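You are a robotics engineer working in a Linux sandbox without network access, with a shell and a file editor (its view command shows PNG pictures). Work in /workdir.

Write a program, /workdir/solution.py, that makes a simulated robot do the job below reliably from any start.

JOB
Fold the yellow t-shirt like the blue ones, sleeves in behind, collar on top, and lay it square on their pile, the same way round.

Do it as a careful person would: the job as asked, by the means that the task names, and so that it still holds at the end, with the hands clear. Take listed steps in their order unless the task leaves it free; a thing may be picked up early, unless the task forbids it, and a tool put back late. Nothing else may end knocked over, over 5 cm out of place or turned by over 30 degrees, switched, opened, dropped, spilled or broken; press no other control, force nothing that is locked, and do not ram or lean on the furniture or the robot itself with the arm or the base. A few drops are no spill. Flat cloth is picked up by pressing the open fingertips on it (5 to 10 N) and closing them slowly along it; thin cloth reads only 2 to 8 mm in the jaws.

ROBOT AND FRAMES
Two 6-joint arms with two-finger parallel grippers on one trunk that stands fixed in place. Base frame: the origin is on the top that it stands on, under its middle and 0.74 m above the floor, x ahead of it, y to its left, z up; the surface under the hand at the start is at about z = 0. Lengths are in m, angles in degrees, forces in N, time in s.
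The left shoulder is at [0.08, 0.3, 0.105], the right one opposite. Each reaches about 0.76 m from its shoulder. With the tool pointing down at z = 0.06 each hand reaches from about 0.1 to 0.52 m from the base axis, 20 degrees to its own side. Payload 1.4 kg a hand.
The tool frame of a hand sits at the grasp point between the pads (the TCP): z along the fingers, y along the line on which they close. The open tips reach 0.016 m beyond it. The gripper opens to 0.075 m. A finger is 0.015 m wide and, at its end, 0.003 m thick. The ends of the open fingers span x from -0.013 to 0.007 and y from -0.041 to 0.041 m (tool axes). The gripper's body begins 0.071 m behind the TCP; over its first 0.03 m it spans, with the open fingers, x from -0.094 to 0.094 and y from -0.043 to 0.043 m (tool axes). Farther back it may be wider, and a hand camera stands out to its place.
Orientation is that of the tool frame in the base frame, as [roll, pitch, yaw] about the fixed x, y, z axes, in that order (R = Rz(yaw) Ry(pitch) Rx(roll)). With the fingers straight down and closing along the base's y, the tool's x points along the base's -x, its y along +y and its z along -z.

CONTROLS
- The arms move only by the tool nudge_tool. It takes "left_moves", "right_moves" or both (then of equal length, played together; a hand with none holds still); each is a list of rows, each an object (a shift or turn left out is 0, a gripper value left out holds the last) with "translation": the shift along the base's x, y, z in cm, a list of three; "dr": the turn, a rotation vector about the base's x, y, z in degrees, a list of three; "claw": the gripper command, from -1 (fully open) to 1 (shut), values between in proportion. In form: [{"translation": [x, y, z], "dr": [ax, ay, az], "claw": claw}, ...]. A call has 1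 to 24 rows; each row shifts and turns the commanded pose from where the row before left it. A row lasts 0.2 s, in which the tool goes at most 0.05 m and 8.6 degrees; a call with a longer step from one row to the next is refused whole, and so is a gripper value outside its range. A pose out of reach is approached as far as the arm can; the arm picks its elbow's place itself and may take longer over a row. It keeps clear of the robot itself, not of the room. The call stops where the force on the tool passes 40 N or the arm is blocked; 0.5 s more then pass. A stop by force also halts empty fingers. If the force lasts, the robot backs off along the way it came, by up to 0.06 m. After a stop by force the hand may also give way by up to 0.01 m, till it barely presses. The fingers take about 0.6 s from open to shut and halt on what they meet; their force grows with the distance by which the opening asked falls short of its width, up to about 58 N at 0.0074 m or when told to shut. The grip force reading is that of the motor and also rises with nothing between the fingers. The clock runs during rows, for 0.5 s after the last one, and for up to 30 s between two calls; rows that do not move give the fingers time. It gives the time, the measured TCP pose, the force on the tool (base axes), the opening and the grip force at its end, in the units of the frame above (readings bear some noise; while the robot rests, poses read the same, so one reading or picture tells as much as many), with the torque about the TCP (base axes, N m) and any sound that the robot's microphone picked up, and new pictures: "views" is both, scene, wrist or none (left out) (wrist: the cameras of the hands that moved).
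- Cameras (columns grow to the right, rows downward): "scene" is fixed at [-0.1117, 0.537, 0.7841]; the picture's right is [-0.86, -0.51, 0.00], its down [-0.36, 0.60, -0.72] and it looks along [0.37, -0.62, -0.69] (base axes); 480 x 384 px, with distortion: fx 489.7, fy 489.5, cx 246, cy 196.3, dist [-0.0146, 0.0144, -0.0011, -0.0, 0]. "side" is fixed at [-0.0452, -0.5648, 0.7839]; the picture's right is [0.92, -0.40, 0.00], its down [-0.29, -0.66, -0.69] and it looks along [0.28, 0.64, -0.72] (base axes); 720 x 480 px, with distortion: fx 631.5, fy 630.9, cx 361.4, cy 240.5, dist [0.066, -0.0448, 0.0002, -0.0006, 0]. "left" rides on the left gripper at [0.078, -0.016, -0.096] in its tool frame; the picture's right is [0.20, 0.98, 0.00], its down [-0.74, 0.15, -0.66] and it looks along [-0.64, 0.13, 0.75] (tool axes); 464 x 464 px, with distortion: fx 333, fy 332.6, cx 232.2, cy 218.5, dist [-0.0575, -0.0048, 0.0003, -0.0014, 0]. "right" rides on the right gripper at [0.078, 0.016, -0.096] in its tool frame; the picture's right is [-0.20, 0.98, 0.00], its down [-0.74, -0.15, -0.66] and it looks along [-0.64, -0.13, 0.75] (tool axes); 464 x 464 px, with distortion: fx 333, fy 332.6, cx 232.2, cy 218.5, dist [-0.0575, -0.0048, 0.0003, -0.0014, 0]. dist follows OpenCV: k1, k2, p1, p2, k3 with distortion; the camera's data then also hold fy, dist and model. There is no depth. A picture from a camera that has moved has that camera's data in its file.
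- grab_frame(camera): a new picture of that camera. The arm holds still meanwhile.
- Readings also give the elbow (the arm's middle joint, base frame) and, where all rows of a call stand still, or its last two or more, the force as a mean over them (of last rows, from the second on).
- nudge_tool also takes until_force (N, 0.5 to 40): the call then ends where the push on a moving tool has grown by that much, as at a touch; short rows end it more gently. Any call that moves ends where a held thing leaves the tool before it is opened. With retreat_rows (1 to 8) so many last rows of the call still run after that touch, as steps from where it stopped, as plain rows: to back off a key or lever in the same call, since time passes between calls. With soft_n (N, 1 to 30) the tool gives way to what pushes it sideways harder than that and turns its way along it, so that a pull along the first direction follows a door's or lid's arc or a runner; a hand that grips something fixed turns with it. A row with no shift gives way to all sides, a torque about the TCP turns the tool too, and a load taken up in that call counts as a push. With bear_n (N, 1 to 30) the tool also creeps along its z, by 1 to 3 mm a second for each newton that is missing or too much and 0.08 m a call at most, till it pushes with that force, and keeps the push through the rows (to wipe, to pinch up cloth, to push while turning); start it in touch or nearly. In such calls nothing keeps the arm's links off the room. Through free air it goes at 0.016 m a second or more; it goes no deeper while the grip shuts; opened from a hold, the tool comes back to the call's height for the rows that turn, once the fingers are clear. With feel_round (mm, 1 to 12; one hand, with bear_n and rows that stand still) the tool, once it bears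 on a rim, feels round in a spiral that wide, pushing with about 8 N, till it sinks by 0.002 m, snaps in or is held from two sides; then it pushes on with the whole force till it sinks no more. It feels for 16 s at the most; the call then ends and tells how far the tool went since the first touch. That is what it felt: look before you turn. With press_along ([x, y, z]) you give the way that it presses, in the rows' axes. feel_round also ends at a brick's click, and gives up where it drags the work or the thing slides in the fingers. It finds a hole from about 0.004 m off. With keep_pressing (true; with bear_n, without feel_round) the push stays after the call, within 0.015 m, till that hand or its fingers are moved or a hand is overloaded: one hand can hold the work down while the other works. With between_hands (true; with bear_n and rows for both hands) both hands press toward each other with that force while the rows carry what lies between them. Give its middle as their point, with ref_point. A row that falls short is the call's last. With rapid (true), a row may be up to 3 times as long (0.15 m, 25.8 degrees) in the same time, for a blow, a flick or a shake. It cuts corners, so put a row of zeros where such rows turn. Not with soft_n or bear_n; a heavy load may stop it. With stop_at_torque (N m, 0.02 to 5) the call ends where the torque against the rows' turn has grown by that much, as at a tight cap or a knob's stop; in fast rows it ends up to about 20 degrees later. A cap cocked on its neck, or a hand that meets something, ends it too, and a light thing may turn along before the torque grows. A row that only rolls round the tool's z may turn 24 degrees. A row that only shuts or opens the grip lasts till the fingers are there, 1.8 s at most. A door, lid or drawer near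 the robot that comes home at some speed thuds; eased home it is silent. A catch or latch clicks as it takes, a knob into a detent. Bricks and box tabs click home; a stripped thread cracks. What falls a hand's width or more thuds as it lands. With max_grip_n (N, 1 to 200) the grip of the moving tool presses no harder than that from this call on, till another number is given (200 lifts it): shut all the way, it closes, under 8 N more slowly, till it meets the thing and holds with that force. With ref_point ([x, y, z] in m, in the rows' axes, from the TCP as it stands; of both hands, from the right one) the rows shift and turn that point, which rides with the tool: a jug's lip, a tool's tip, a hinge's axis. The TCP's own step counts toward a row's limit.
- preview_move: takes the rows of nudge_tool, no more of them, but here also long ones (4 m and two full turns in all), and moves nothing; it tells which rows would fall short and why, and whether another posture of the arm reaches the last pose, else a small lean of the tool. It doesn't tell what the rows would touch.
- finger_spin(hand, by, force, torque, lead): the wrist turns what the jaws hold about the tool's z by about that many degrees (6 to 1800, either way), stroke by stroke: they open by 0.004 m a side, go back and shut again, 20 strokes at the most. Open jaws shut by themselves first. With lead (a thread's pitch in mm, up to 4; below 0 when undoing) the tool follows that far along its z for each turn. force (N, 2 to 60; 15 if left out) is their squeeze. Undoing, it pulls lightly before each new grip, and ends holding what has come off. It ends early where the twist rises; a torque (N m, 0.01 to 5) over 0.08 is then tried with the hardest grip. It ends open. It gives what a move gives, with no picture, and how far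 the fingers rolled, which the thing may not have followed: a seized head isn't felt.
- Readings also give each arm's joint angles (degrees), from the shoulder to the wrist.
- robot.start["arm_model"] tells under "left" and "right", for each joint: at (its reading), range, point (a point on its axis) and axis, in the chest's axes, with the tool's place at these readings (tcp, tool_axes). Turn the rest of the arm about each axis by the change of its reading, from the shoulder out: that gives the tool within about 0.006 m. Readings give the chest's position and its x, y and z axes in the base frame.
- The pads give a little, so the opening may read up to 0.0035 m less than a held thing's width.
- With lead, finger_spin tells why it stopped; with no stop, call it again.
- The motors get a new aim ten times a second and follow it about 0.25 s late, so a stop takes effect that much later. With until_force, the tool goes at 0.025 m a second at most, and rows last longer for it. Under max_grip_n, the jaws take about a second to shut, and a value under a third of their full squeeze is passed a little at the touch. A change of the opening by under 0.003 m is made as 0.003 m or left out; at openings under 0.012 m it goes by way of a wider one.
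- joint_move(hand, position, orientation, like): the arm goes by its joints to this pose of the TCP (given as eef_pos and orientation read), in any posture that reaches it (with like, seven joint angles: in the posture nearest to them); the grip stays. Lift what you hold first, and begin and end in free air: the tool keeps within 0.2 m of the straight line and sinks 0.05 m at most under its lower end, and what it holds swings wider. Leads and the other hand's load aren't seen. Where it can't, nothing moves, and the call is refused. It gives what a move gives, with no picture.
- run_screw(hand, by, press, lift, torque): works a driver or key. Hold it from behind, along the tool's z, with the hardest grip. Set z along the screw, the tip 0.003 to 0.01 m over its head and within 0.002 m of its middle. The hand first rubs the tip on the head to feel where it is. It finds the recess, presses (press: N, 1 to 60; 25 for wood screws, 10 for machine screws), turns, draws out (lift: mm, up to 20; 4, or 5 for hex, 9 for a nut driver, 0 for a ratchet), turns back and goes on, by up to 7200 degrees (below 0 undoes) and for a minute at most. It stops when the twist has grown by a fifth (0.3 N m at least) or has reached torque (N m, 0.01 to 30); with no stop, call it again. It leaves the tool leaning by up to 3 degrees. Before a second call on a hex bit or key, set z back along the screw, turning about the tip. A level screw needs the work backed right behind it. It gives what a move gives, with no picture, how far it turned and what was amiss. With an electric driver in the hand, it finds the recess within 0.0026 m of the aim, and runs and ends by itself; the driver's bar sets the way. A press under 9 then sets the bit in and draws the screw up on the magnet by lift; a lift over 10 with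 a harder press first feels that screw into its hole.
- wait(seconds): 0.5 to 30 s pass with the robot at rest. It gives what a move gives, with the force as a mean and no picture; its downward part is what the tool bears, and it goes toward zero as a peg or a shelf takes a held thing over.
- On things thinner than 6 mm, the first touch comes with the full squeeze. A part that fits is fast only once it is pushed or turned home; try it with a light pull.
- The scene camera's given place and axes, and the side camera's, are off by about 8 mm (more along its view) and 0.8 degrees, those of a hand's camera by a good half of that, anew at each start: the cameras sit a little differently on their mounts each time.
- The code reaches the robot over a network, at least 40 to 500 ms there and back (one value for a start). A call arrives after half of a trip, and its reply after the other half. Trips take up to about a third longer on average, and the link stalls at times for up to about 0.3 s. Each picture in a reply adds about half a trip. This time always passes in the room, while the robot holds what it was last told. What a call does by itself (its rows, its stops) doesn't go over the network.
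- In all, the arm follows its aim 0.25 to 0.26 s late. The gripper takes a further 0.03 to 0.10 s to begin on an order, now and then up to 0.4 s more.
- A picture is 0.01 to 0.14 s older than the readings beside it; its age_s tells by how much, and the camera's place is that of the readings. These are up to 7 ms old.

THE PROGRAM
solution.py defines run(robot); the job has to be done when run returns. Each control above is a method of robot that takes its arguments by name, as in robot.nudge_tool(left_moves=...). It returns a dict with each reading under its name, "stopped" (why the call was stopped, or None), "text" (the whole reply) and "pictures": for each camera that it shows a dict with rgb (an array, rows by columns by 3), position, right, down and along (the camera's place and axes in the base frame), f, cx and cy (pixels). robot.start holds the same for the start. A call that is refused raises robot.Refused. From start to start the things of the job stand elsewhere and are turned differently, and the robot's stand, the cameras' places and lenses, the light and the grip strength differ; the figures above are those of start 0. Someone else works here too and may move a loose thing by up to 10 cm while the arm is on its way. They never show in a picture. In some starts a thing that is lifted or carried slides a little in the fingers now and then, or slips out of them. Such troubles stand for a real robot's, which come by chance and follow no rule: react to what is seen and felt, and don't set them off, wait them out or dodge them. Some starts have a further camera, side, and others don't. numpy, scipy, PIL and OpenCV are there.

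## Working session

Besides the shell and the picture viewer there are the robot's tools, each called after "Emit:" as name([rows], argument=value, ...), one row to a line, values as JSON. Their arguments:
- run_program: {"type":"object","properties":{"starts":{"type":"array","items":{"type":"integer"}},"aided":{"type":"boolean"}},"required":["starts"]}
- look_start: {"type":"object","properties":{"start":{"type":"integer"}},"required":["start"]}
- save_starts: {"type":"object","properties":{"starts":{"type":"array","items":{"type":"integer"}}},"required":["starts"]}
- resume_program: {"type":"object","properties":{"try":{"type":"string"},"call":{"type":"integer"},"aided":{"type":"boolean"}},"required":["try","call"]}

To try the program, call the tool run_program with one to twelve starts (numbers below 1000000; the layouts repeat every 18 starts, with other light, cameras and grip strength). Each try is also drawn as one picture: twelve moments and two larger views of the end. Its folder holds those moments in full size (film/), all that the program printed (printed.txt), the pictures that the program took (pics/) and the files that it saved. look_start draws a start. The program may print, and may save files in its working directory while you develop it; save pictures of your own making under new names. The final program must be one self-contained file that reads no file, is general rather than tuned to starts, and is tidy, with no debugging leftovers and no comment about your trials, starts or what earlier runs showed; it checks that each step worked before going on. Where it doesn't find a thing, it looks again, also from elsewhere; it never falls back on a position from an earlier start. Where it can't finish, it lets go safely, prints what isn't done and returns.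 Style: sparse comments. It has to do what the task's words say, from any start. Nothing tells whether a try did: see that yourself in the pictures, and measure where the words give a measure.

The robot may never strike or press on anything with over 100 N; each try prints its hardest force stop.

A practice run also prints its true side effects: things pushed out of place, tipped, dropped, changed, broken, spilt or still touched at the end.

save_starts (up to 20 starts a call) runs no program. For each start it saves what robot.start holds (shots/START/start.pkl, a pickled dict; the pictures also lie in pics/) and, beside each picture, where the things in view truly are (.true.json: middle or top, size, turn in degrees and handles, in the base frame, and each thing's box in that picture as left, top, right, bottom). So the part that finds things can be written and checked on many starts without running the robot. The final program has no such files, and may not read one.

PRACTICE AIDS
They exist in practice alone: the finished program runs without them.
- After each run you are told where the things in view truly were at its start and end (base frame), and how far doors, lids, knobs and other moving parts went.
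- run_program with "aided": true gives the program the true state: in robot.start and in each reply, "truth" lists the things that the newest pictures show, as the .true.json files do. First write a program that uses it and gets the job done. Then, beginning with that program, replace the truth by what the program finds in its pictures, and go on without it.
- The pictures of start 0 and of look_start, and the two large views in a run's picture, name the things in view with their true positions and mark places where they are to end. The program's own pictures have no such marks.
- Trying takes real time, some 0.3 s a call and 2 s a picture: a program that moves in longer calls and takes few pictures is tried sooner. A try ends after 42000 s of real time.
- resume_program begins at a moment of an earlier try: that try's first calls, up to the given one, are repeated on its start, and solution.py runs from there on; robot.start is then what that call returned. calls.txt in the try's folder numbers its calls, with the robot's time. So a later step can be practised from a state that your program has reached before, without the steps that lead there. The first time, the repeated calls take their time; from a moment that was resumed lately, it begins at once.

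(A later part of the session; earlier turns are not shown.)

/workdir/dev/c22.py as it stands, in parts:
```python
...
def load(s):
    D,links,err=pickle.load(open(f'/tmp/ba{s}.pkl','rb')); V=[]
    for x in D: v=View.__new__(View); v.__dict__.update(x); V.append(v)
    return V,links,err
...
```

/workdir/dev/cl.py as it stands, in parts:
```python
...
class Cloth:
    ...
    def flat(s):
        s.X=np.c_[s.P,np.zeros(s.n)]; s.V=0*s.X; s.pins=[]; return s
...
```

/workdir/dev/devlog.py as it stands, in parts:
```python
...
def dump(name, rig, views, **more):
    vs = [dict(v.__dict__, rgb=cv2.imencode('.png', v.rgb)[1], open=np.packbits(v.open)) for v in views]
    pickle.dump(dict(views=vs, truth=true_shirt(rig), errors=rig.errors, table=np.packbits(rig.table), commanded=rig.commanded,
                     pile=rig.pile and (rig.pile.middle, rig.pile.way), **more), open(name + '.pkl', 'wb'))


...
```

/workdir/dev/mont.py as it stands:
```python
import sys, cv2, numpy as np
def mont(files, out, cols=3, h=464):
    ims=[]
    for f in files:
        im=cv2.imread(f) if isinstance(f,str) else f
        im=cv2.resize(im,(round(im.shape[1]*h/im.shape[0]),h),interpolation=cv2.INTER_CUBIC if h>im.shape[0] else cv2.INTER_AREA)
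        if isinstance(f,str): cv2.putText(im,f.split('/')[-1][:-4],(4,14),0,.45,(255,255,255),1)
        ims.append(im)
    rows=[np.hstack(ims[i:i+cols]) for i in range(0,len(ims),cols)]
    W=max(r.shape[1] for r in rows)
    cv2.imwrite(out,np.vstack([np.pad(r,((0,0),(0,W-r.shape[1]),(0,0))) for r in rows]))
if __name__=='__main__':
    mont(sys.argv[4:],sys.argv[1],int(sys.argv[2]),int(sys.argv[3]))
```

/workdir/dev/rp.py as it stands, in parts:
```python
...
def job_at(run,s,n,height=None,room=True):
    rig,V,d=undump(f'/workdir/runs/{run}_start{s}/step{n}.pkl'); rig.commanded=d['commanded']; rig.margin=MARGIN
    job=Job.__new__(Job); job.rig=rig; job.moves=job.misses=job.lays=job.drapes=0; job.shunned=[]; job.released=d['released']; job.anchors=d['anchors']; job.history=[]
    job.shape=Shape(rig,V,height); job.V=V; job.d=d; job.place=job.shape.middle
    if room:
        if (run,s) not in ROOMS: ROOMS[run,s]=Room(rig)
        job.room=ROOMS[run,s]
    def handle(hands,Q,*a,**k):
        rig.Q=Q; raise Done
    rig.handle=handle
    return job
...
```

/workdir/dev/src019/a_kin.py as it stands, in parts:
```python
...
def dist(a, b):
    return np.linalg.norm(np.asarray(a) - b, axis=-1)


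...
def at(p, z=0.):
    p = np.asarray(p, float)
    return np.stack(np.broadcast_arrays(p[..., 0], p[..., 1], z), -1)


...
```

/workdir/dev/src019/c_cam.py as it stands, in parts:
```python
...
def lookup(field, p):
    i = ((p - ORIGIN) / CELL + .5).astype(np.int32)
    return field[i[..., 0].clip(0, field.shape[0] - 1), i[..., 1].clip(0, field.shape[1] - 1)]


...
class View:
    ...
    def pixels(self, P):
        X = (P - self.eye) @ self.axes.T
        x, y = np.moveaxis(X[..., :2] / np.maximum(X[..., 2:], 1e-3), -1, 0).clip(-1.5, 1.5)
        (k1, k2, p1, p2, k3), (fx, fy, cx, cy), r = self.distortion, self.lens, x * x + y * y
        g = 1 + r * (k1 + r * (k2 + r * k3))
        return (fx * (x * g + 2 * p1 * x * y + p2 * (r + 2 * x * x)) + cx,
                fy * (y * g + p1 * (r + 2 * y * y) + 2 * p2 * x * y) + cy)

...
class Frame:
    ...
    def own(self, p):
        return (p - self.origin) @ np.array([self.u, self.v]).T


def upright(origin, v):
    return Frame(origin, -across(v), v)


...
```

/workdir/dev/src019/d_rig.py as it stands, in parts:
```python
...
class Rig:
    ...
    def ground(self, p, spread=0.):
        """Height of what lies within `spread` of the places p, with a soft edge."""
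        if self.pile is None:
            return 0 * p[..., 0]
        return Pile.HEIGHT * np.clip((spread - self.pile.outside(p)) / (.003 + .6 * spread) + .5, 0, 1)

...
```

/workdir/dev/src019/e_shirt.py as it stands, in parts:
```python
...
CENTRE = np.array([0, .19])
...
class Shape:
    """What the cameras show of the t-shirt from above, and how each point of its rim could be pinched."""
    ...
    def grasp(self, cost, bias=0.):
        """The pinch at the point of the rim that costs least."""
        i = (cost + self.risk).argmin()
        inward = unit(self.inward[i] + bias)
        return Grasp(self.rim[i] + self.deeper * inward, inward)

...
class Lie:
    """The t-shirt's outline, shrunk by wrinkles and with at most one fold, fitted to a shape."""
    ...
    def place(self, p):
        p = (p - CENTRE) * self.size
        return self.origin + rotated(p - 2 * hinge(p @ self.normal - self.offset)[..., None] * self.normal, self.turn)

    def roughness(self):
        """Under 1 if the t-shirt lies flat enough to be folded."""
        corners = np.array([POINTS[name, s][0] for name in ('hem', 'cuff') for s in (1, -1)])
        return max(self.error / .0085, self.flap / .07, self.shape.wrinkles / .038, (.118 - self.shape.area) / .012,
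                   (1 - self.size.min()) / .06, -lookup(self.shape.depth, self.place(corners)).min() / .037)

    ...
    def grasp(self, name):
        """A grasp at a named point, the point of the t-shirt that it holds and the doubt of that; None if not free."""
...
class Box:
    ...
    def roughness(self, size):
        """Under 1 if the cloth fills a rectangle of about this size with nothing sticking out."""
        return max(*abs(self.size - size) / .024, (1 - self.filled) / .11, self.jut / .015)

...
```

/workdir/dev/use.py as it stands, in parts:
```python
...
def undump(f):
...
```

View /workdir/v/a.png

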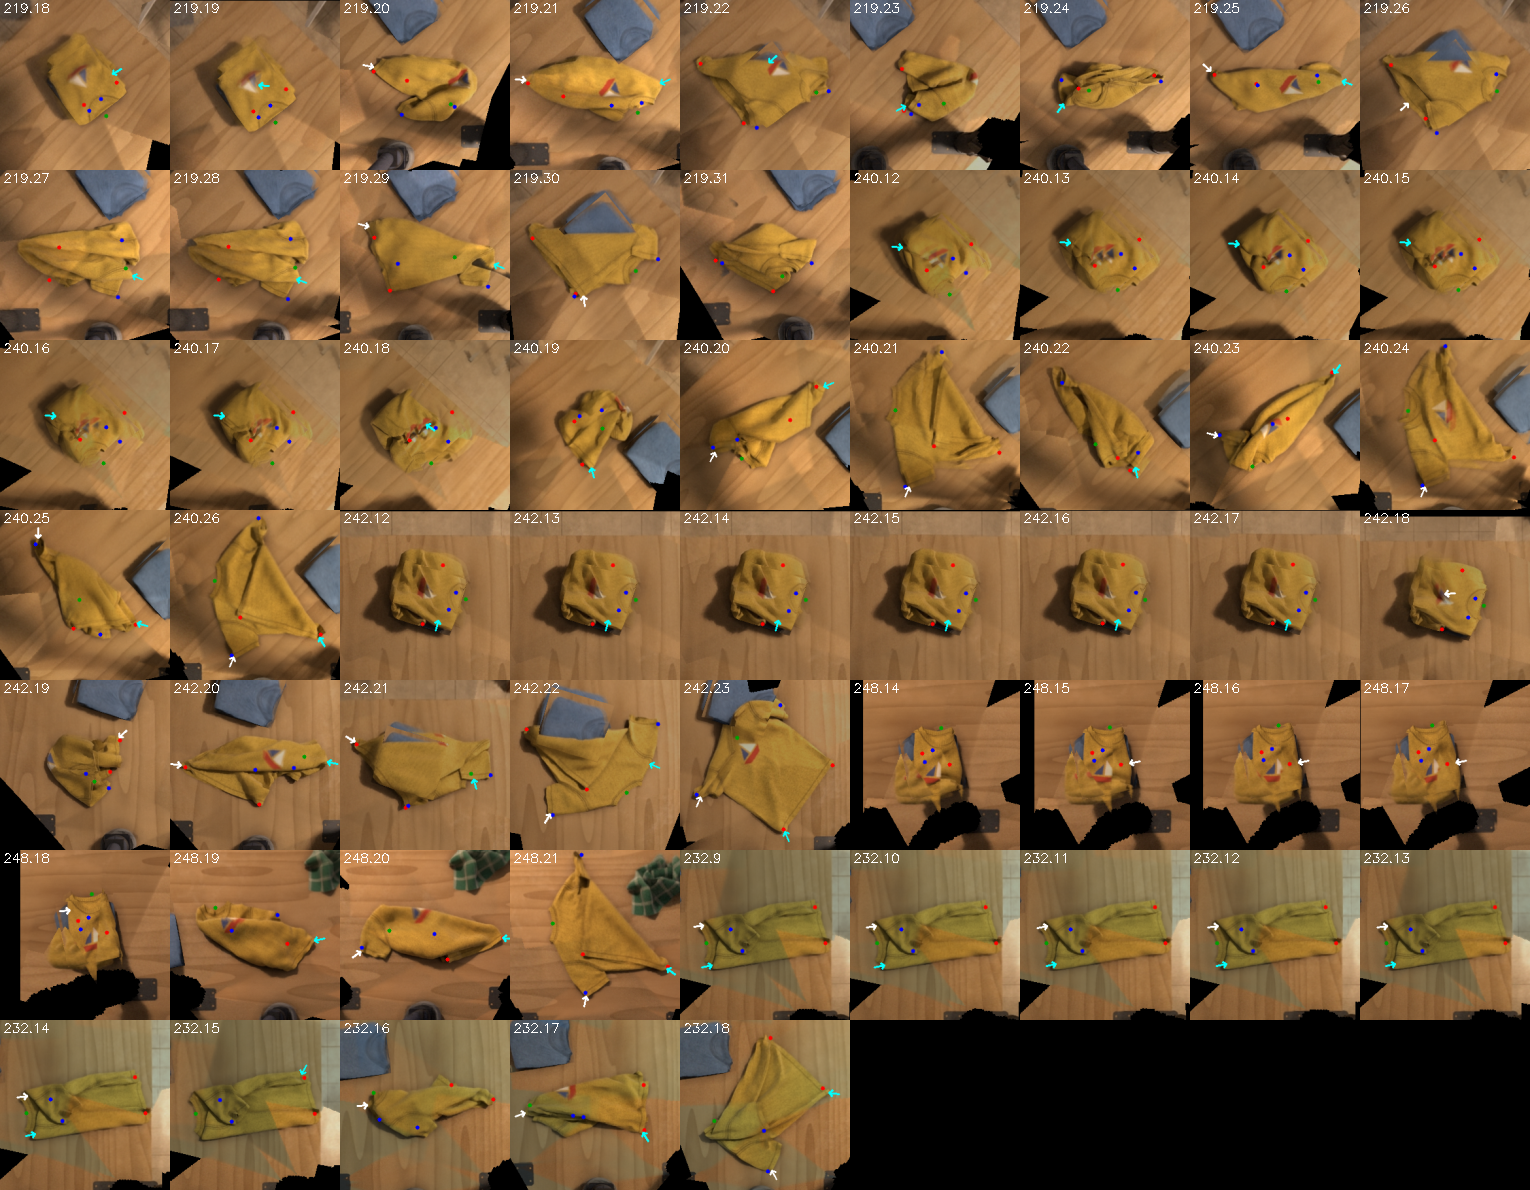

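```bash
cd /workdir; ls runs | sed 's/_start.*//' | sort | uniq -c | tr '\n' ' '; for r in 011 016 019; do ls runs/${r}_*/step*.pkl | wc -l; done; cat > dev/c65.py <<'E'
"""how often the fitted side (hem corner + cuff) is right, by fit error"""
exec(open('/workdir/dev/use.py').read())
from multiprocessing import Pool
def one(f):
    try: rig,V,d=undump(f)
    except Exception as e: return None
    t=d['truth']
    if not t or 'own_corners' not in t: return None
    sh=Shape(rig,V)
    if sh.area<.048: return None
    lie=Lie(sh,d['anchors']); C=np.array(t['own_corners'])[:,:2]; res=[]
    for s in (1,-1):
        F=[lie.grasp((n,s)) for n in ('hem','cuff')]
        if all(F):
            a,b=dist(C[:2],F[0][0].edge),dist(C[2:],F[1][0].edge); res.append((a.min(),b.min(),a.argmin(),b.argmin()))
    return f,sh.area,lie.error,lie.flap,res,lie.roughness(),t['lies_open'],sh.wrinkles,lie.size
if __name__=='__main__':
    fs=[f for r in sys.argv[1:] for f in sorted(glob.glob(f'/workdir/runs/{r}_*/step*.pkl'))]
    R=[r for r in Pool(2).map(one,fs,8) if r]; pickle.dump(R,open('/workdir/dev/known.pkl','wb')); print(len(R))
E
export OMP_NUM_THREADS=1 OPENBLAS_NUM_THREADS=1; time python3 dev/c65.py 016 019
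```

```text
      1 002       1 003       4 004      12 006      10 007      12 008       3 009       3 010      12 011      12 012       6 013       1 014       1 015      12 016       6 017       6 018      12 019       6 020 139
210
323
300
real	2m53.432s
user	5m29.598s
sys	0m8.158s
```

```bash
cd /workdir; python3 - <<'E'
import pickle,numpy as np
R=pickle.load(open('dev/known.pkl','rb'))
from collections import Counter
print(Counter((r[2],r[3]) for x in R if x[2]<.009 for r in x[4] if max(r[:2])<.05))
def good(r): return max(r[:2])<.06
for lo,hi in ((.048,.056),(.056,.062),(.062,.07),(.07,.08),(.08,.095),(.095,.2)):
    print('area',lo,hi,end=': ')
    for a,b in ((0,.01),(.01,.012),(.012,.014),(.014,.016),(.016,.018),(.018,.1)):
        X=[x for x in R if lo<=x[1]<hi and a<=x[2]<b]; Y=[x for x in X if x[4]]
        print('e<%d n%d sides%d good %d |'%(1000*b,len(X),len(Y),sum(any(good(r) and r[2]==r[3] for r in x[4]) for x in Y)),end=' ')
    print()
for x in R:
    if x[1]>.06 and x[2]>.012+.1*max(x[1]-.07,0): print(x[0][14:].replace('_start','.').replace('/step','.')[:-4],'%.3f %.1f %.2f'%(x[1],1000*x[2],x[3]),[(round(100*r[0]),round(100*r[1]),int(r[2]==r[3])) for r in x[4]],end=' | ')
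E
```

```text
Counter({(np.int64(0), np.int64(1)): 89, (np.int64(1), np.int64(0)): 78})
area 0.048 0.056: e<10 n2 sides0 good 0 | e<12 n7 sides0 good 0 | e<14 n18 sides5 good 0 | e<16 n15 sides7 good 0 | e<18 n2 sides0 good 0 | e<100 n0 sides0 good 0 | 
area 0.056 0.062: e<10 n27 sides2 good 0 | e<12 n22 sides4 good 0 | e<14 n1 sides1 good 0 | e<16 n0 sides0 good 0 | e<18 n0 sides0 good 0 | e<100 n0 sides0 good 0 | 
area 0.062 0.07: e<10 n25 sides22 good 0 | e<12 n1 sides1 good 0 | e<14 n1 sides1 good 0 | e<16 n0 sides0 good 0 | e<18 n0 sides0 good 0 | e<100 n0 sides0 good 0 | 
area 0.07 0.08: e<10 n23 sides22 good 0 | e<12 n7 sides7 good 0 | e<14 n1 sides1 good 1 | e<16 n4 sides4 good 0 | e<18 n0 sides0 good 0 | e<100 n0 sides0 good 0 | 
area 0.08 0.095: e<10 n35 sides34 good 0 | e<12 n3 sides3 good 0 | e<14 n15 sides14 good 0 | e<16 n2 sides2 good 0 | e<18 n0 sides0 good 0 | e<100 n0 sides0 good 0 | 
area 0.095 0.2: e<10 n68 sides68 good 0 | e<12 n17 sides17 good 0 | e<14 n4 sides3 good 0 | e<16 n0 sides0 good 0 | e<18 n0 sides0 good 0 | e<100 n0 sides0 good 0 | 
016.180.11 0.087 14.5 0.25 [(4, 0, 0)] | 016.185.10 0.074 15.8 0.25 [(0, 24, 1)] | 016.188.5 0.082 13.7 0.40 [(3, 28, 1), (32, 7, 0)] | 016.199.11 0.090 14.1 0.18 [(33, 29, 0)] | 016.202.3 0.078 15.0 0.18 [(3, 21, 1)] | 019.216.3 0.075 15.1 0.25 [(1, 5, 0)] | 019.240.21 0.073 13.3 0.35 [(2, 1, 1)] | 019.240.24 0.067 12.1 0.38 [(3, 1, 0)] | 019.245.3 0.080 15.3 0.35 [(1, 16, 1)] | 
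```

```bash
cd /workdir; python3 - <<'E'
import pickle,numpy as np
R=pickle.load(open('dev/known.pkl','rb'))
def good(r): return max(r[:2])<.06 and r[2]!=r[3]
for lo,hi in ((.048,.056),(.056,.062),(.062,.07),(.07,.08),(.08,.095),(.095,.2)):
    print('area',lo,hi,end=': ')
    for a,b in ((0,.01),(.01,.012),(.012,.014),(.014,.016),(.016,.018)):
        X=[x for x in R if lo<=x[1]<hi and a<=x[2]<b]; Y=[x for x in X if x[4]]
        print('e<%d n%d sides%d good %d |'%(1000*b,len(X),len(Y),sum(any(good(r) for r in x[4]) for x in Y)),end=' ')
    print()
for x in R:
    if x[1]>.056 and x[4] and not all(good(r) for r in x[4]): print(x[0][14:].replace('_start','.').replace('/step','.')[:-4],'%.3f %.1f %.2f'%(x[1],1000*x[2],x[3]),[(round(100*r[0]),round(100*r[1]),int(r[2]!=r[3])) for r in x[4]],end=' | ')
E
```

```text
area 0.048 0.056: e<10 n2 sides0 good 0 | e<12 n7 sides0 good 0 | e<14 n18 sides5 good 2 | e<16 n15 sides7 good 0 | e<18 n2 sides0 good 0 | 
area 0.056 0.062: e<10 n27 sides2 good 1 | e<12 n22 sides4 good 2 | e<14 n1 sides1 good 0 | e<16 n0 sides0 good 0 | e<18 n0 sides0 good 0 | 
area 0.062 0.07: e<10 n25 sides22 good 15 | e<12 n1 sides1 good 0 | e<14 n1 sides1 good 1 | e<16 n0 sides0 good 0 | e<18 n0 sides0 good 0 | 
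area 0.07 0.08: e<10 n23 sides22 good 21 | e<12 n7 sides7 good 3 | e<14 n1 sides1 good 0 | e<16 n4 sides4 good 1 | e<18 n0 sides0 good 0 | 
area 0.08 0.095: e<10 n35 sides34 good 33 | e<12 n3 sides3 good 3 | e<14 n15 sides14 good 7 | e<16 n2 sides2 good 1 | e<18 n0 sides0 good 0 | 
area 0.095 0.2: e<10 n68 sides68 good 68 | e<12 n17 sides17 good 15 | e<14 n4 sides3 good 1 | e<16 n0 sides0 good 0 | e<18 n0 sides0 good 0 | 
016.180.10 0.094 9.4 0.13 [(7, 2, 1)] | 016.182.5 0.099 10.4 0.14 [(2, 6, 1)] | 016.182.8 0.075 10.1 0.36 [(6, 2, 0)] | 016.182.9 0.075 10.2 0.36 [(6, 2, 0)] | 016.185.10 0.074 15.8 0.25 [(0, 24, 0)] | 016.185.15 0.056 13.7 0.45 [(12, 22, 0)] | 016.185.2 0.062 9.2 0.44 [(1, 9, 1), (1, 5, 1)] | 016.185.4 0.070 11.0 0.45 [(1, 30, 0), (31, 7, 1)] | 016.185.8 0.065 7.6 0.43 [(2, 7, 1), (2, 0, 1)] | 016.185.9 0.064 9.6 0.43 [(1, 7, 1), (2, 1, 1)] | 016.188.3 0.062 9.9 0.52 [(1, 16, 1)] | 016.188.4 0.095 13.0 0.22 [(8, 28, 0)] | 016.188.5 0.082 13.7 0.40 [(3, 28, 0), (32, 7, 1)] | 016.196.18 0.059 11.4 0.48 [(24, 15, 0)] | 016.196.19 0.105 12.7 0.09 [(35, 1, 1), (29, 28, 1)] | 016.199.10 0.068 8.5 0.48 [(35, 26, 0)] | 016.199.11 0.090 14.1 0.18 [(33, 29, 1)] | 016.199.12 0.092 13.8 0.16 [(31, 29, 1)] | 016.199.13 0.092 13.7 0.16 [(31, 29, 1)] | 016.199.14 0.092 12.9 0.29 [(30, 30, 1)] | 016.199.15 0.094 12.7 0.19 [(32, 30, 1)] | 016.199.9 0.069 8.4 0.48 [(36, 26, 0)] | 016.202.2 0.071 5.7 0.42 [(2, 7, 1), (2, 2, 1)] | 016.202.3 0.078 15.0 0.18 [(3, 21, 0)] | 016.202.4 0.059 10.8 0.43 [(27, 14, 0)] | 016.202.5 0.091 12.8 0.25 [(33, 19, 0)] | 016.205.6 0.067 9.2 0.49 [(33, 26, 0)] | 016.215.15 0.065 9.1 0.43 [(2, 18, 0), (5, 1, 1)] | 016.215.16 0.090 12.1 0.18 [(2, 8, 1), (4, 5, 1)] | 019.216.15 0.088 12.3 0.17 [(7, 1, 1)] | 019.216.16 0.096 10.7 0.10 [(6, 2, 1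)] | 019.216.25 0.065 10.0 0.48 [(4, 8, 0)] | 019.216.26 0.065 9.6 0.44 [(4, 9, 0)] | 019.216.27 0.063 9.0 0.47 [(4, 9, 0)] | 019.216.9 0.072 8.7 0.44 [(4, 7, 0)] | 019.236.4 0.064 9.9 0.52 [(0, 27, 0)] | 019.240.21 0.073 13.3 0.35 [(2, 1, 0)] | 019.240.28 0.100 10.9 0.06 [(6, 1, 1), (0, 1, 1)] | 019.240.31 0.077 10.1 0.31 [(4, 7, 1)] | 019.242.2 0.062 10.3 0.39 [(1, 1, 1), (3, 8, 1)] | 019.245.2 0.065 9.6 0.38 [(1, 1, 1), (2, 7, 1)] | 019.245.3 0.080 15.3 0.35 [(1, 16, 0)] | 019.249.6 0.059 9.7 0.44 [(32, 22, 0)] | 
```

```bash
cd /workdir; cat dev/c55.py; cat dev/fk.sh; for s in 219 225 228 216 229 232 240 245 249 236 242 248; do echo "== $s"; grep -E '^(BOX|PACKET)' runs/019_start$s/log.txt | uniq | tr -d '[]' | awk '/^BOX/{printf "%s | ",$0; b=1} /^PACKET/{if(b>0&&b<4&&!seen[$0]++){print; b++}}' | cut -c1-210; done
```

```text
"""Plan-only test of the best sites of layouts."""
exec(open('/workdir/dev/use.py').read())
LINES=[]
log=lambda *a:LINES.append(' '.join(map(str,a)))
VARIANT=dict(carry=WITHDRAW,half=WITHDRAW); MOST_MOVES=1e9
def rig_of(L):
    f=glob.glob(f'/workdir/runs/01[23]_start{L}/*.pkl'); rig,V,d=undump(f[0]); rig.clutter=morph(clutter(V),cv2.MORPH_DILATE,.03)
    p=true_pile(L); P=rig.pile; P.middle=np.array(p['centre'][:2]); P.way=heading(np.radians(p['yaw']+90)); P.frame=upright(P.middle,P.way)
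    rig.commanded=np.array([0,-12,76,80,90,75.]*2); rig.margin=MARGIN
    rig.handle=lambda hands,Q,*a,**k:(setattr(rig,'Q',Q),hands)[1]
    return rig
def fakeshape(rig,poly):
    s=Shape.__new__(Shape); s.mask=fill(np.array(poly)); s.points=GRID[s.mask]; s.area=len(s.points)*CELL**2; s.rim=rim(s.mask); s.deeper=0; s.printed=False; s.depth=depth_in(s.mask)
    soft=blur(s.mask,10); s.inward=unit(lookup(np.stack(np.gradient(soft),-1),s.rim)); s.risk=.1*rig.hazard(s.rim,s.inward)
    return s
def job_of(L):
    job=Job.__new__(Job); job.rig=rig_of(L); job.moves=job.misses=job.lays=0; job.shunned=[]; job.released=[]; job.room=Room(job.rig); return job
def brief():
    out=[]
    for l in LINES:
        if l.startswith('plan'):
            f=np.array(l.split('faults')[1].split('at')[0].strip(' []').split(),float); out.append(l.split('cost')[1].split()[0]+('' if f.max()<1 else '!%s%.1f'%('pmstljc'[f.argmax()],f.max())))
        elif l.startswith('HALVING'): out.append('|'+l[8]+''.join(l.split()[2:3])+'/'+l.split()[-1])
    LINES.clear(); return ' '.join(out)
class L_: pass
if __name__=='__main__':
  ims=[]
  for L in map(int,sys.argv[1:]):
    t=time.time(); job=job_of(L); rig,room=job.rig,job.room; print('L',L,[l for l in LINES if 'LANDING' in l][-1][8:].replace('np.float64',''),'%.0fs'%(time.time()-t)); LINES.clear()
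    im=np.full((*GRID.shape[:2],3),40,np.uint8); im[rig.table]=(70,95,130); im[TO_STAND<0]=0; im[rig.clutter]=(0,120,0); im[rig.pile.outside(GRID)<0]=(160,110,70); im=show(im[...,::-1]); P=rig.pile
    cv2.arrowedLine(im,tuple(px(P.middle).tolist()),tuple(px(P.middle+.08*P.way).tolist()),(255,255,255),3)
    c=room.costs.copy(); rng=np.random.default_rng(L)
    for k in range(2):
        i=c.argmin(); F0=room.sites[i]; cv2.polylines(im,[px(np.array([F0(p) for p in OUTLINE]))],True,[(0,220,255),(255,255,255)][k],3-2*k)
        for n in range(3 if k==0 else 1):
            v=rotated(F0.v,rng.normal()*.12*(n>0)); F=upright(F0(CENTRE)+rng.normal(size=2)*.015*(n>0)-CENTRE[1]*v,v)
            lie=L_(); lie.frame=F; lie.size=np.ones(2); job.shape=fakeshape(rig,[F(p) for p in OUTLINE]); t=time.time(); ok=job.can_finish(lie)
            print('  ',k,F(CENTRE),'%4.0f'%np.degrees(angle(F.v)),'%.0f/%.0f'%(c[i],room.folding_cost(F)),'ok' if ok else 'FAIL',brief(),'%.0fs'%(time.time()-t),flush=True)
        c[dist(room.sites.origin,F0.origin)+.2*dist(room.sites.v,F0.v)<.2]=999
    print('   offsets',rig.offsets().round(1))
    im=im[20:400,60:560].copy(); cv2.putText(im,str(L),(5,40),0,1.4,(255,255,255),2); cv2.imwrite('/tmp/site%d.png'%L,cv2.resize(im,(300,228),interpolation=cv2.INTER_AREA))
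#!/bin/sh
cd /workdir; echo "$@" | tr ' ' '\n' | OMP_NUM_THREADS=1 OPENBLAS_NUM_THREADS=1 xargs -P2 -I{} sh -c 'python3 dev/fake3.py {} $MISS 2>&1 | tail -6 | tr "\n" " "; echo "ops $(grep -c ^NOTE /tmp/f_start{}/log.txt)"'
== 219
BOX 0.16  0.371 filled 1.00 jut 0.011 wrinkles 78 | PACKET 0.092 0.223 0.171 0.183 turn 87 filled 0.98 jut 0.014 wrinkles 56 rough 0.96 print 0
PACKET  0.    -0.001 0.175 0.199 turn -7 filled 0.97 jut 0.013 wrinkles 39 rough 0.86 mis 1.03 print -0.005  0.057
PACKET 0.004 0.003 0.174 0.21  turn -9 filled 0.97 jut 0.013 wrinkles 33 rough 0.88 mis 1.35 print -0.003  0.058
== 225
BOX 0.151 0.37  filled 1.00 jut 0.010 wrinkles 64 | PACKET 0.283 0.033 0.16  0.188 turn -127 filled 0.96 jut 0.012 wrinkles 38 rough 0.80 print -0.011  0.041
PACKET -0.    -0.004 0.184 0.189 turn -3 filled 0.95 jut 0.011 wrinkles 41 rough 0.76 mis 0.48 print -0.013  0.036
PACKET -0.    -0.003 0.182 0.191 turn -4 filled 0.95 jut 0.012 wrinkles 48 rough 0.82 mis 0.63 print -0.013  0.035
== 228
BOX 0.161 0.37  filled 0.98 jut 0.021 wrinkles 103 | PACKET 0.042 0.254 0.184 0.193 turn -171 filled 0.97 jut 0.011 wrinkles 141 rough 0.73 print 0
PACKET 0.046 0.255 0.184 0.193 turn -170 filled 0.97 jut 0.013 wrinkles 138 rough 0.84 print 0
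PACKET 0.042 0.254 0.183 0.194 turn -169 filled 0.97 jut 0.013 wrinkles 135 rough 0.87 print 0
== 216
BOX 0.193 0.377 filled 0.98 jut 0.019 wrinkles 87 | PACKET 0.144 0.14  0.221 0.168 turn 133 filled 0.97 jut 0.008 wrinkles 133 rough 2.04 print 0
BOX 0.179 0.37  filled 0.99 jut 0.013 wrinkles 84 | BOX 0.179 0.364 filled 0.99 jut 0.012 wrinkles 70 | BOX 0.176 0.358 filled 0.99 jut 0.014 wrinkles 73 | PACKET 0.135 0.154 0.18  0.204 turn 135 filled 0.99 ju
PACKET -0.007 -0.006 0.207 0.191 turn 1 filled 0.96 jut 0.009 wrinkles 33 rough 1.48 mis 1.44 print -0.004  0.065
PACKET -0.008 -0.004 0.209 0.187 turn 0 filled 0.96 jut 0.008 wrinkles 34 rough 1.53 mis 1.51 print -0.001  0.062
== 229
BOX 0.147 0.373 filled 1.00 jut 0.013 wrinkles 103 | PACKET 0.235 0.019 0.168 0.179 turn 77 filled 0.95 jut 0.010 wrinkles 137 rough 0.68 print 0
PACKET  0.012 -0.009 0.162 0.199 turn -6 filled 0.94 jut 0.014 wrinkles 41 rough 0.90 mis 1.07 print -0.01   0.072
PACKET  0.009 -0.007 0.157 0.203 turn -5 filled 0.95 jut 0.014 wrinkles 44 rough 0.90 mis 1.05 print -0.012  0.073
== 232
BOX 0.162 0.363 filled 1.00 jut 0.010 wrinkles 74 | BOX 0.159 0.357 filled 1.00 jut 0.011 wrinkles 75 | BOX 0.159 0.356 filled 1.00 jut 0.010 wrinkles 75 | BOX 0.159 0.357 filled 1.00 jut 0.011 wrinkles 74 | BO
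PACKET 0.194 0.134 0.145 0.19  turn 137 filled 0.99 jut 0.009 wrinkles 34 rough 1.13 print 0
PACKET 0.013 0.005 0.142 0.192 turn -8 filled 0.98 jut 0.012 wrinkles 37 rough 1.26 mis 1.28 print 0
== 240
BOX 0.148 0.359 filled 0.99 jut 0.015 wrinkles 87 | PACKET  0.135 -0.154 0.147 0.204 turn 61 filled 0.98 jut 0.010 wrinkles 101 rough 1.04 print 0
PACKET  0.009 -0.013 0.187 0.204 turn -13 filled 0.89 jut 0.010 wrinkles 47 rough 1.04 mis 2.06 print 0.015 0.082
PACKET  0.009 -0.01  0.184 0.207 turn -9 filled 0.94 jut 0.008 wrinkles 60 rough 0.75 mis 1.53 print 0.008 0.087
== 245
BOX 0.177 0.356 filled 0.94 jut 0.014 wrinkles 92 | PACKET  0.128 -0.265 0.189 0.206 turn 142 filled 0.94 jut 0.011 wrinkles 114 rough 0.76 print 0
PACKET -0.011 -0.019 0.185 0.21  turn 18 filled 0.97 jut 0.013 wrinkles 50 rough 0.88 mis 2.86 print -0.019  0.079
PACKET -0.009 -0.019 0.186 0.21  turn 16 filled 0.96 jut 0.011 wrinkles 48 rough 0.89 mis 2.62 print -0.018  0.083
== 249
BOX 0.161 0.365 filled 0.99 jut 0.017 wrinkles 64 | PACKET 0.27  0.065 0.17  0.197 turn 1 filled 0.97 jut 0.012 wrinkles 100 rough 0.78 print 0
PACKET -0.017 -0.011 0.188 0.197 turn 4 filled 0.97 jut 0.007 wrinkles 26 rough 0.66 mis 1.55 print -0.013  0.074
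PACKET -0.017 -0.011 0.189 0.195 turn 3 filled 0.97 jut 0.007 wrinkles 28 rough 0.72 mis 1.58 print -0.009  0.073
== 236
BOX 0.169 0.365 filled 0.99 jut 0.016 wrinkles 69 | PACKET 0.147 0.152 0.176 0.184 turn 36 filled 0.96 jut 0.017 wrinkles 42 rough 1.12 print 0.001 0.042
PACKET -0.004  0.007 0.2   0.183 turn 0 filled 0.95 jut 0.012 wrinkles 36 rough 1.16 mis 1.05 print -0.005  0.034
PACKET -0.005  0.007 0.2   0.183 turn 0 filled 0.96 jut 0.011 wrinkles 40 rough 1.17 mis 1.06 print -0.006  0.033
== 242
BOX 0.173 0.364 filled 0.93 jut 0.015 wrinkles 103 | PACKET 0.182 0.205 0.178 0.195 turn 49 filled 0.95 jut 0.010 wrinkles 61 rough 0.66 print 0
PACKET -0.023 -0.016 0.187 0.207 turn 20 filled 0.90 jut 0.016 wrinkles 74 rough 1.05 mis 3.09 print -0.025  0.078
PACKET -0.017 -0.013 0.192 0.204 turn 17 filled 0.91 jut 0.014 wrinkles 74 rough 0.92 mis 2.78 print -0.025  0.084
BOX 0.162 0.374 filled 1.00 jut 0.009 wrinkles 70 | PACKET  0.257 -0.009 0.185 0.19  turn 164 filled 0.98 jut 0.011 wrinkles 85 rough 0.72 print 0
PACKET -0.015 -0.007 0.196 0.203 turn 4 filled 0.89 jut 0.014 wrinkles 45 rough 1.02 mis 1.70 print -0.022  0.057
PACKET -0.013 -0.005 0.195 0.207 turn 4 filled 0.89 jut 0.014 wrinkles 43 rough 1.02 mis 1.58 print -0.023  0.055
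== 248
BOX 0.154 0.368 filled 0.99 jut 0.011 wrinkles 119 | PACKET 0.322 0.026 0.16  0.194 turn 54 filled 0.97 jut 0.009 wrinkles 69 rough 0.63 print 0
PACKET 0.351 0.018 0.169 0.198 turn 56 filled 0.97 jut 0.011 wrinkles 45 rough 0.72 print 0
PACKET 0.352 0.018 0.169 0.197 turn 56 filled 0.97 jut 0.011 wrinkles 45 rough 0.74 print 0
BOX 0.16  0.377 filled 1.00 jut 0.011 wrinkles 95 | PACKET 0.337 0.025 0.162 0.186 turn 45 filled 0.99 jut 0.010 wrinkles 73 rough 0.64 print 0
PACKET -0.001 -0.015 0.153 0.199 turn -5 filled 1.00 jut 0.010 wrinkles 36 rough 0.81 mis 1.34 print -0.023  0.057
PACKET -0.001 -0.015 0.156 0.2   turn -7 filled 0.99 jut 0.011 wrinkles 38 rough 0.73 mis 1.47 print -0.02   0.058
```

```bash
cd /workdir; export OMP_NUM_THREADS=1 OPENBLAS_NUM_THREADS=1; cat > dev/c66.py <<'E'
"""raw wrist pictures cropped round the cloth"""
exec(open('/workdir/dev/use.py').read())
run=sys.argv[1]; H=int(sys.argv[2]); ims=[]; R=float(os.environ.get('R',.16))
for a in sys.argv[3:]:
    s,ns=a.split(':')
    for n in ns.split(','):
        rig,V,d=undump(f'/workdir/runs/{run}_start{s}/step{n}.pkl'); c=at(d['centre'],rig.ground(d['centre'])+.02)
        for v in V[:int(os.environ.get('N',2))]:
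            x,y=v.pixels(c); r=R*v.lens[0]/dist(c,v.eye); M=np.float32([[H/2/r,0,H/2-x*H/2/r],[0,H/2/r,H/2-y*H/2/r]])
            im=cv2.warpAffine(v.rgb[...,::-1].copy(),M,(H,H),flags=cv2.INTER_CUBIC); cv2.putText(im,'%s.%s'%(s,n),(3,14),0,.5,(255,255,255),1); ims.append(im)
mont(ims,'/workdir/v/a.png',int(os.environ.get('C',4)),H)
E
python3 dev/c66.py 019 360 225:6,7 236:14,15 219:14 248:30; ls runs/019_start236/pics | tail -5; ls runs/019_start236
```

```text
162_right.png
163_left.json
163_left.png
163_right.json
163_right.png
calls.txt
film
film.png
log.txt
pics
printed.txt
solution.py
step0.pkl
step1.pkl
step10.pkl
step11.pkl
step12.pkl
step13.pkl
step14.pkl
step15.pkl
step16.pkl
step17.pkl
step18.pkl
step19.pkl
step2.pkl
step3.pkl
step4.pkl
step5.pkl
step6.pkl
step7.pkl
step8.pkl
step9.pkl
```

View /workdir/v/a.png

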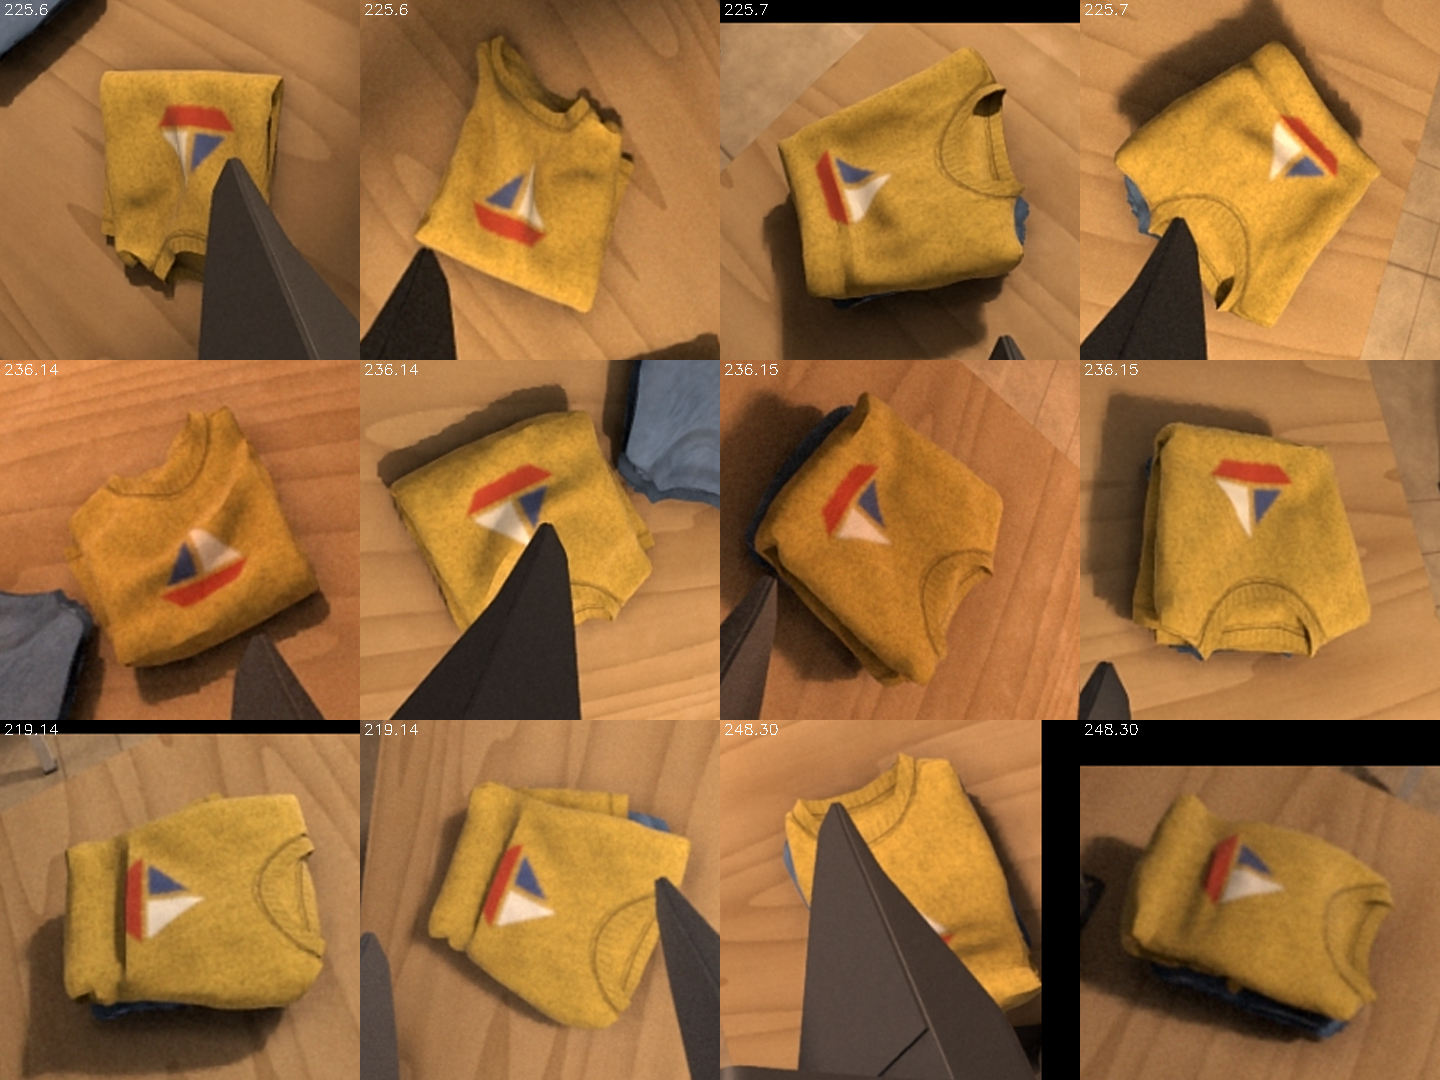

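```bash
cd /workdir; cat > dev/c67.py <<'E'
"""flat states: features against true defects"""
exec(open('/workdir/dev/use.py').read())
from multiprocessing import Pool
def one(f):
    rig,V,d=undump(f); t=d['truth']; sh=Shape(rig,V); lie=Lie(sh,d['anchors'])
    if not lie.unfolded: return None
    o=lie.place(CENTRE); F=upright(o-.19*lie.frame.v,lie.frame.v); P=F.own(np.array(t['own_corners']+[t['neck']])[:,:2]); hem=P[:2][np.argsort(P[:2,0])]
    u,v=F.own(sh.points).T; D=lambda p:-lookup(sh.depth,F(p))
    ext=lambda m,x:(x[m].min(),x[m].max()) if m.any() else (0,0)
    width=[np.ptp(ext(abs(v-y)<.004,u)) for y in (.035,.08,.14)]; length=[np.ptp(ext(abs(u-x)<.012,v)) for x in (-.1,-.05,.05,.1)]
    return f,lie.roughness(),lie.error,lie.size,sh.area,sh.wrinkles,[D((s*.143,0)) for s in (-1,1)],width,length,dist(hem,[(-.143,0),(.143,0)]),P[4,1]-hem[:,1].min(),t['lies_open']
if __name__=='__main__':
    K=pickle.load(open('/workdir/dev/known.pkl','rb')); fs=[x[0] for x in K if x[5]<1.6 and x[1]>.1]
    R=[r for r in Pool(2).map(one,fs,4) if r]; pickle.dump(R,open('/workdir/dev/flat.pkl','wb'))
    m=lambda x:' '.join('%3.0f'%(1000*y) for y in np.ravel(x))
    for r in sorted(R,key=lambda r:r[1]): print('%-10s'%r[0][15:].replace('_start','.').replace('/step','.')[:-4],'%.2f'%r[1],'e',m(r[2]),'a',m(r[4]),'w',m(r[5]),'cor',m(r[6]),'W',m(r[7]),'L',m(r[8]),'| hem',m(r[9]),'neck',m(r[10]),r[11])
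E
export OMP_NUM_THREADS=1 OPENBLAS_NUM_THREADS=1; python3 dev/c67.py
```

```text
19.229.5   0.56 e   4 a 116 w  18 cor  12   4 W 279 279 283 L 353 361 384 365 | hem  21   6 neck 369 0.95
16.208.14  0.58 e   5 a 118 w  16 cor   4   8 W 284 283 282 L 367 388 386 364 | hem   9  14 neck 374 0.98
16.208.3   0.73 e   5 a 115 w  28 cor  10  12 W 286 282 278 L 349 375 385 364 | hem  20  29 neck 367 0.95
19.242.25  0.77 e   5 a 113 w  24 cor  19  10 W 276 282 284 L 362 371 378 353 | hem  25   6 neck 363 0.93
19.242.3   0.77 e   7 a 115 w  16 cor   4  20 W 282 281 275 L 347 377 388 369 | hem   9  17 neck 369 0.95
16.212.11  0.79 e   7 a 115 w  28 cor  22   6 W 278 283 288 L 343 369 370 353 | hem  45  20 neck 369 0.93
19.225.3   0.80 e   7 a 110 w  29 cor  10  11 W 266 267 278 L 347 369 373 356 | hem  44   4 neck 376 0.93
16.180.14  0.82 e   7 a 113 w  23 cor  11   4 W 284 295 272 L 352 377 377 355 | hem  14   8 neck 370 0.96
19.228.7   0.84 e   7 a 110 w  23 cor  12  12 W 283 283 286 L 349 369 358 338 | hem  10   7 neck 350 0.92
16.212.8   0.86 e   7 a 113 w  33 cor  15   8 W 281 283 279 L 351 379 380 351 | hem  23  18 neck 367 0.94
19.216.7   0.87 e   7 a 110 w  33 cor  12  24 W 264 270 277 L 349 367 389 375 | hem  12  57 neck 366 0.89
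16.193.7   0.87 e   7 a 110 w  20 cor  24  18 W 247 251 269 L 352 373 385 356 | hem  36  25 neck 376 0.92
16.212.6   0.89 e   8 a 112 w  31 cor  29  10 W 268 275 293 L 334 361 368 356 | hem  62  27 neck 363 0.91
19.216.23  0.89 e   8 a 110 w  22 cor  15   8 W 281 277 273 L 346 385 381 358 | hem  14  12 neck 357 0.9
19.219.10  0.92 e   8 a 109 w  32 cor  30  13 W 269 268 266 L 349 375 381 359 | hem  37   5 neck 365 0.92
19.232.21  0.93 e   6 a 110 w  22 cor  14   8 W 278 271 276 L 358 372 359 335 | hem  16  13 neck 351 0.91
16.205.4   0.93 e   8 a 108 w  29 cor  16  23 W 276 257 267 L 340 372 386 359 | hem  14  40 neck 364 0.91
16.215.6   0.93 e   7 a 111 w  35 cor  20  11 W 282 265 262 L 342 368 377 352 | hem  22   7 neck 363 0.93
16.205.3   0.96 e   8 a 109 w  22 cor  11  15 W 279 261 258 L 362 382 367 341 | hem  11  28 neck 371 0.93
19.249.4   0.97 e   8 a 112 w  19 cor  40  15 W 255 273 282 L 337 372 390 371 | hem  60   7 neck 363 0.92
19.240.29  0.97 e   8 a 106 w  30 cor  22  43 W 249 258 268 L 355 361 370 333 | hem  19  82 neck 360 0.9
19.248.4   1.03 e   7 a 109 w  39 cor  17  14 W 264 275 281 L 337 355 370 355 | hem  23  12 neck 345 0.9
19.248.26  1.03 e   6 a 113 w  39 cor  26  14 W 272 272 277 L 364 389 387 364 | hem  40  18 neck 360 0.93
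19.232.20  1.06 e   9 a 108 w  31 cor  40  38 W 250 267 260 L 362 382 366 334 | hem  60  59 neck 361 0.9
16.196.5   1.06 e   9 a 110 w  40 cor  10  24 W 278 272 256 L 354 379 363 338 | hem  30  32 neck 380 0.91
19.240.4   1.07 e   5 a 109 w  41 cor   3   8 W 283 281 282 L 353 369 345 334 | hem   2   4 neck 342 0.92
16.185.3   1.07 e   8 a 105 w  19 cor  18  35 W 255 267 280 L 350 366 371 335 | hem  11  65 neck 370 0.91
19.232.6   1.07 e   8 a 105 w  22 cor  12  25 W 261 269 270 L 346 358 343 332 | hem  24  35 neck 344 0.88
16.182.3   1.08 e   9 a 111 w  39 cor   4  16 W 279 278 252 L 373 375 355 336 | hem  17  23 neck 363 0.89
16.182.18  1.10 e   7 a 111 w  42 cor   6   6 W 290 294 280 L 343 364 361 338 | hem  12   8 neck 353 0.9
16.188.7   1.11 e   6 a 105 w  31 cor  12   4 W 283 281 276 L 348 366 345 320 | hem  17  17 neck 343 0.88
19.232.7   1.11 e   8 a 105 w  32 cor  33  37 W 253 262 272 L 353 362 351 322 | hem  36  46 neck 343 0.88
19.228.5   1.13 e   9 a 104 w  26 cor   6  17 W 289 285 282 L 351 360 341 316 | hem  17  17 neck 345 0.89
19.245.13  1.17 e   9 a 104 w  24 cor  34  42 W 228 260 270 L 354 371 351 328 | hem  35  75 neck 366 0.9
16.199.5   1.19 e   7 a 111 w  45 cor  16  28 W 285 274 263 L 362 382 367 345 | hem  31  29 neck 368 0.91
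16.196.8   1.21 e   9 a 104 w  46 cor  26  52 W 237 265 260 L 341 367 359 324 | hem  43  47 neck 349 0.87
19.232.19  1.21 e  10 a 106 w  28 cor  46  52 W 209 266 253 L 363 380 357 327 | hem  72  59 neck 356 0.88
19.236.11  1.21 e   9 a 107 w  43 cor  30  49 W 225 261 275 L 362 372 346 318 | hem  44  47 neck 359 0.88
19.240.6   1.21 e   6 a 110 w  46 cor   3  11 W 286 283 288 L 355 373 349 334 | hem  10   7 neck 350 0.93
19.248.6   1.24 e   6 a 111 w  36 cor  48   8 W 250 262 276 L 349 373 390 366 | hem  56   4 neck 365 0.91
19.248.7   1.26 e   8 a 108 w  35 cor  13  14 W 283 283 284 L 312 369 369 347 | hem  15  10 neck 351 0.9
19.248.5   1.28 e   7 a 108 w  38 cor  10  18 W 281 282 284 L 327 371 368 342 | hem  18  13 neck 356 0.9
19.240.5   1.30 e   7 a 108 w  49 cor   2   8 W 289 288 288 L 348 354 338 328 | hem   8   7 neck 338 0.92
19.245.12  1.30 e   9 a 104 w  33 cor  44  53 W 181 253 260 L 358 379 351 311 | hem  47  68 neck 368 0.88
19.219.9   1.37 e   7 a 106 w  52 cor  16  21 W 277 276 267 L 347 370 383 354 | hem  24   6 neck 354 0.91
19.240.3   1.38 e   9 a 101 w  36 cor  13  20 W 264 270 266 L 336 348 366 344 | hem  30  19 neck 359 0.87
19.248.23  1.38 e  10 a 102 w  35 cor  16  18 W 268 267 266 L 326 385 365 345 | hem  23   9 neck 358 0.85
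19.248.25  1.41 e   8 a 105 w  40 cor  18  56 W 207 270 260 L 366 378 356 319 | hem  41  61 neck 365 0.87
19.236.10  1.43 e   8 a 104 w  42 cor  60   6 W 229 248 259 L 327 368 354 346 | hem  85   8 neck 363 0.89
16.215.5   1.49 e   7 a 105 w  54 cor  58  24 W 210 277 280 L 310 362 367 340 | hem  63  28 neck 352 0.88
19.216.6   1.49 e   9 a 108 w  49 cor  16  64 W 223 268 278 L 351 358 352 321 | hem  15  83 neck 353 0.86
16.202.7   1.49 e   6 a 108 w  33 cor  12   9 W 295 297 299 L 344 370 363 351 | hem  11  11 neck 360 0.89
16.196.19  1.51 e  13 a 105 w  54 cor   2  64 W 229 268 315 L 350 380 324 239 | hem 290 415 neck -232 0.88
16.196.6   1.53 e   8 a 101 w  46 cor  65  26 W 158 262 278 L 300 331 367 351 | hem 114  57 neck 358 0.85
16.208.15  1.60 e   7 a 108 w  21 cor  10   8 W 290 286 285 L 366 381 378 360 | hem   7  17 neck 375 0.94
```

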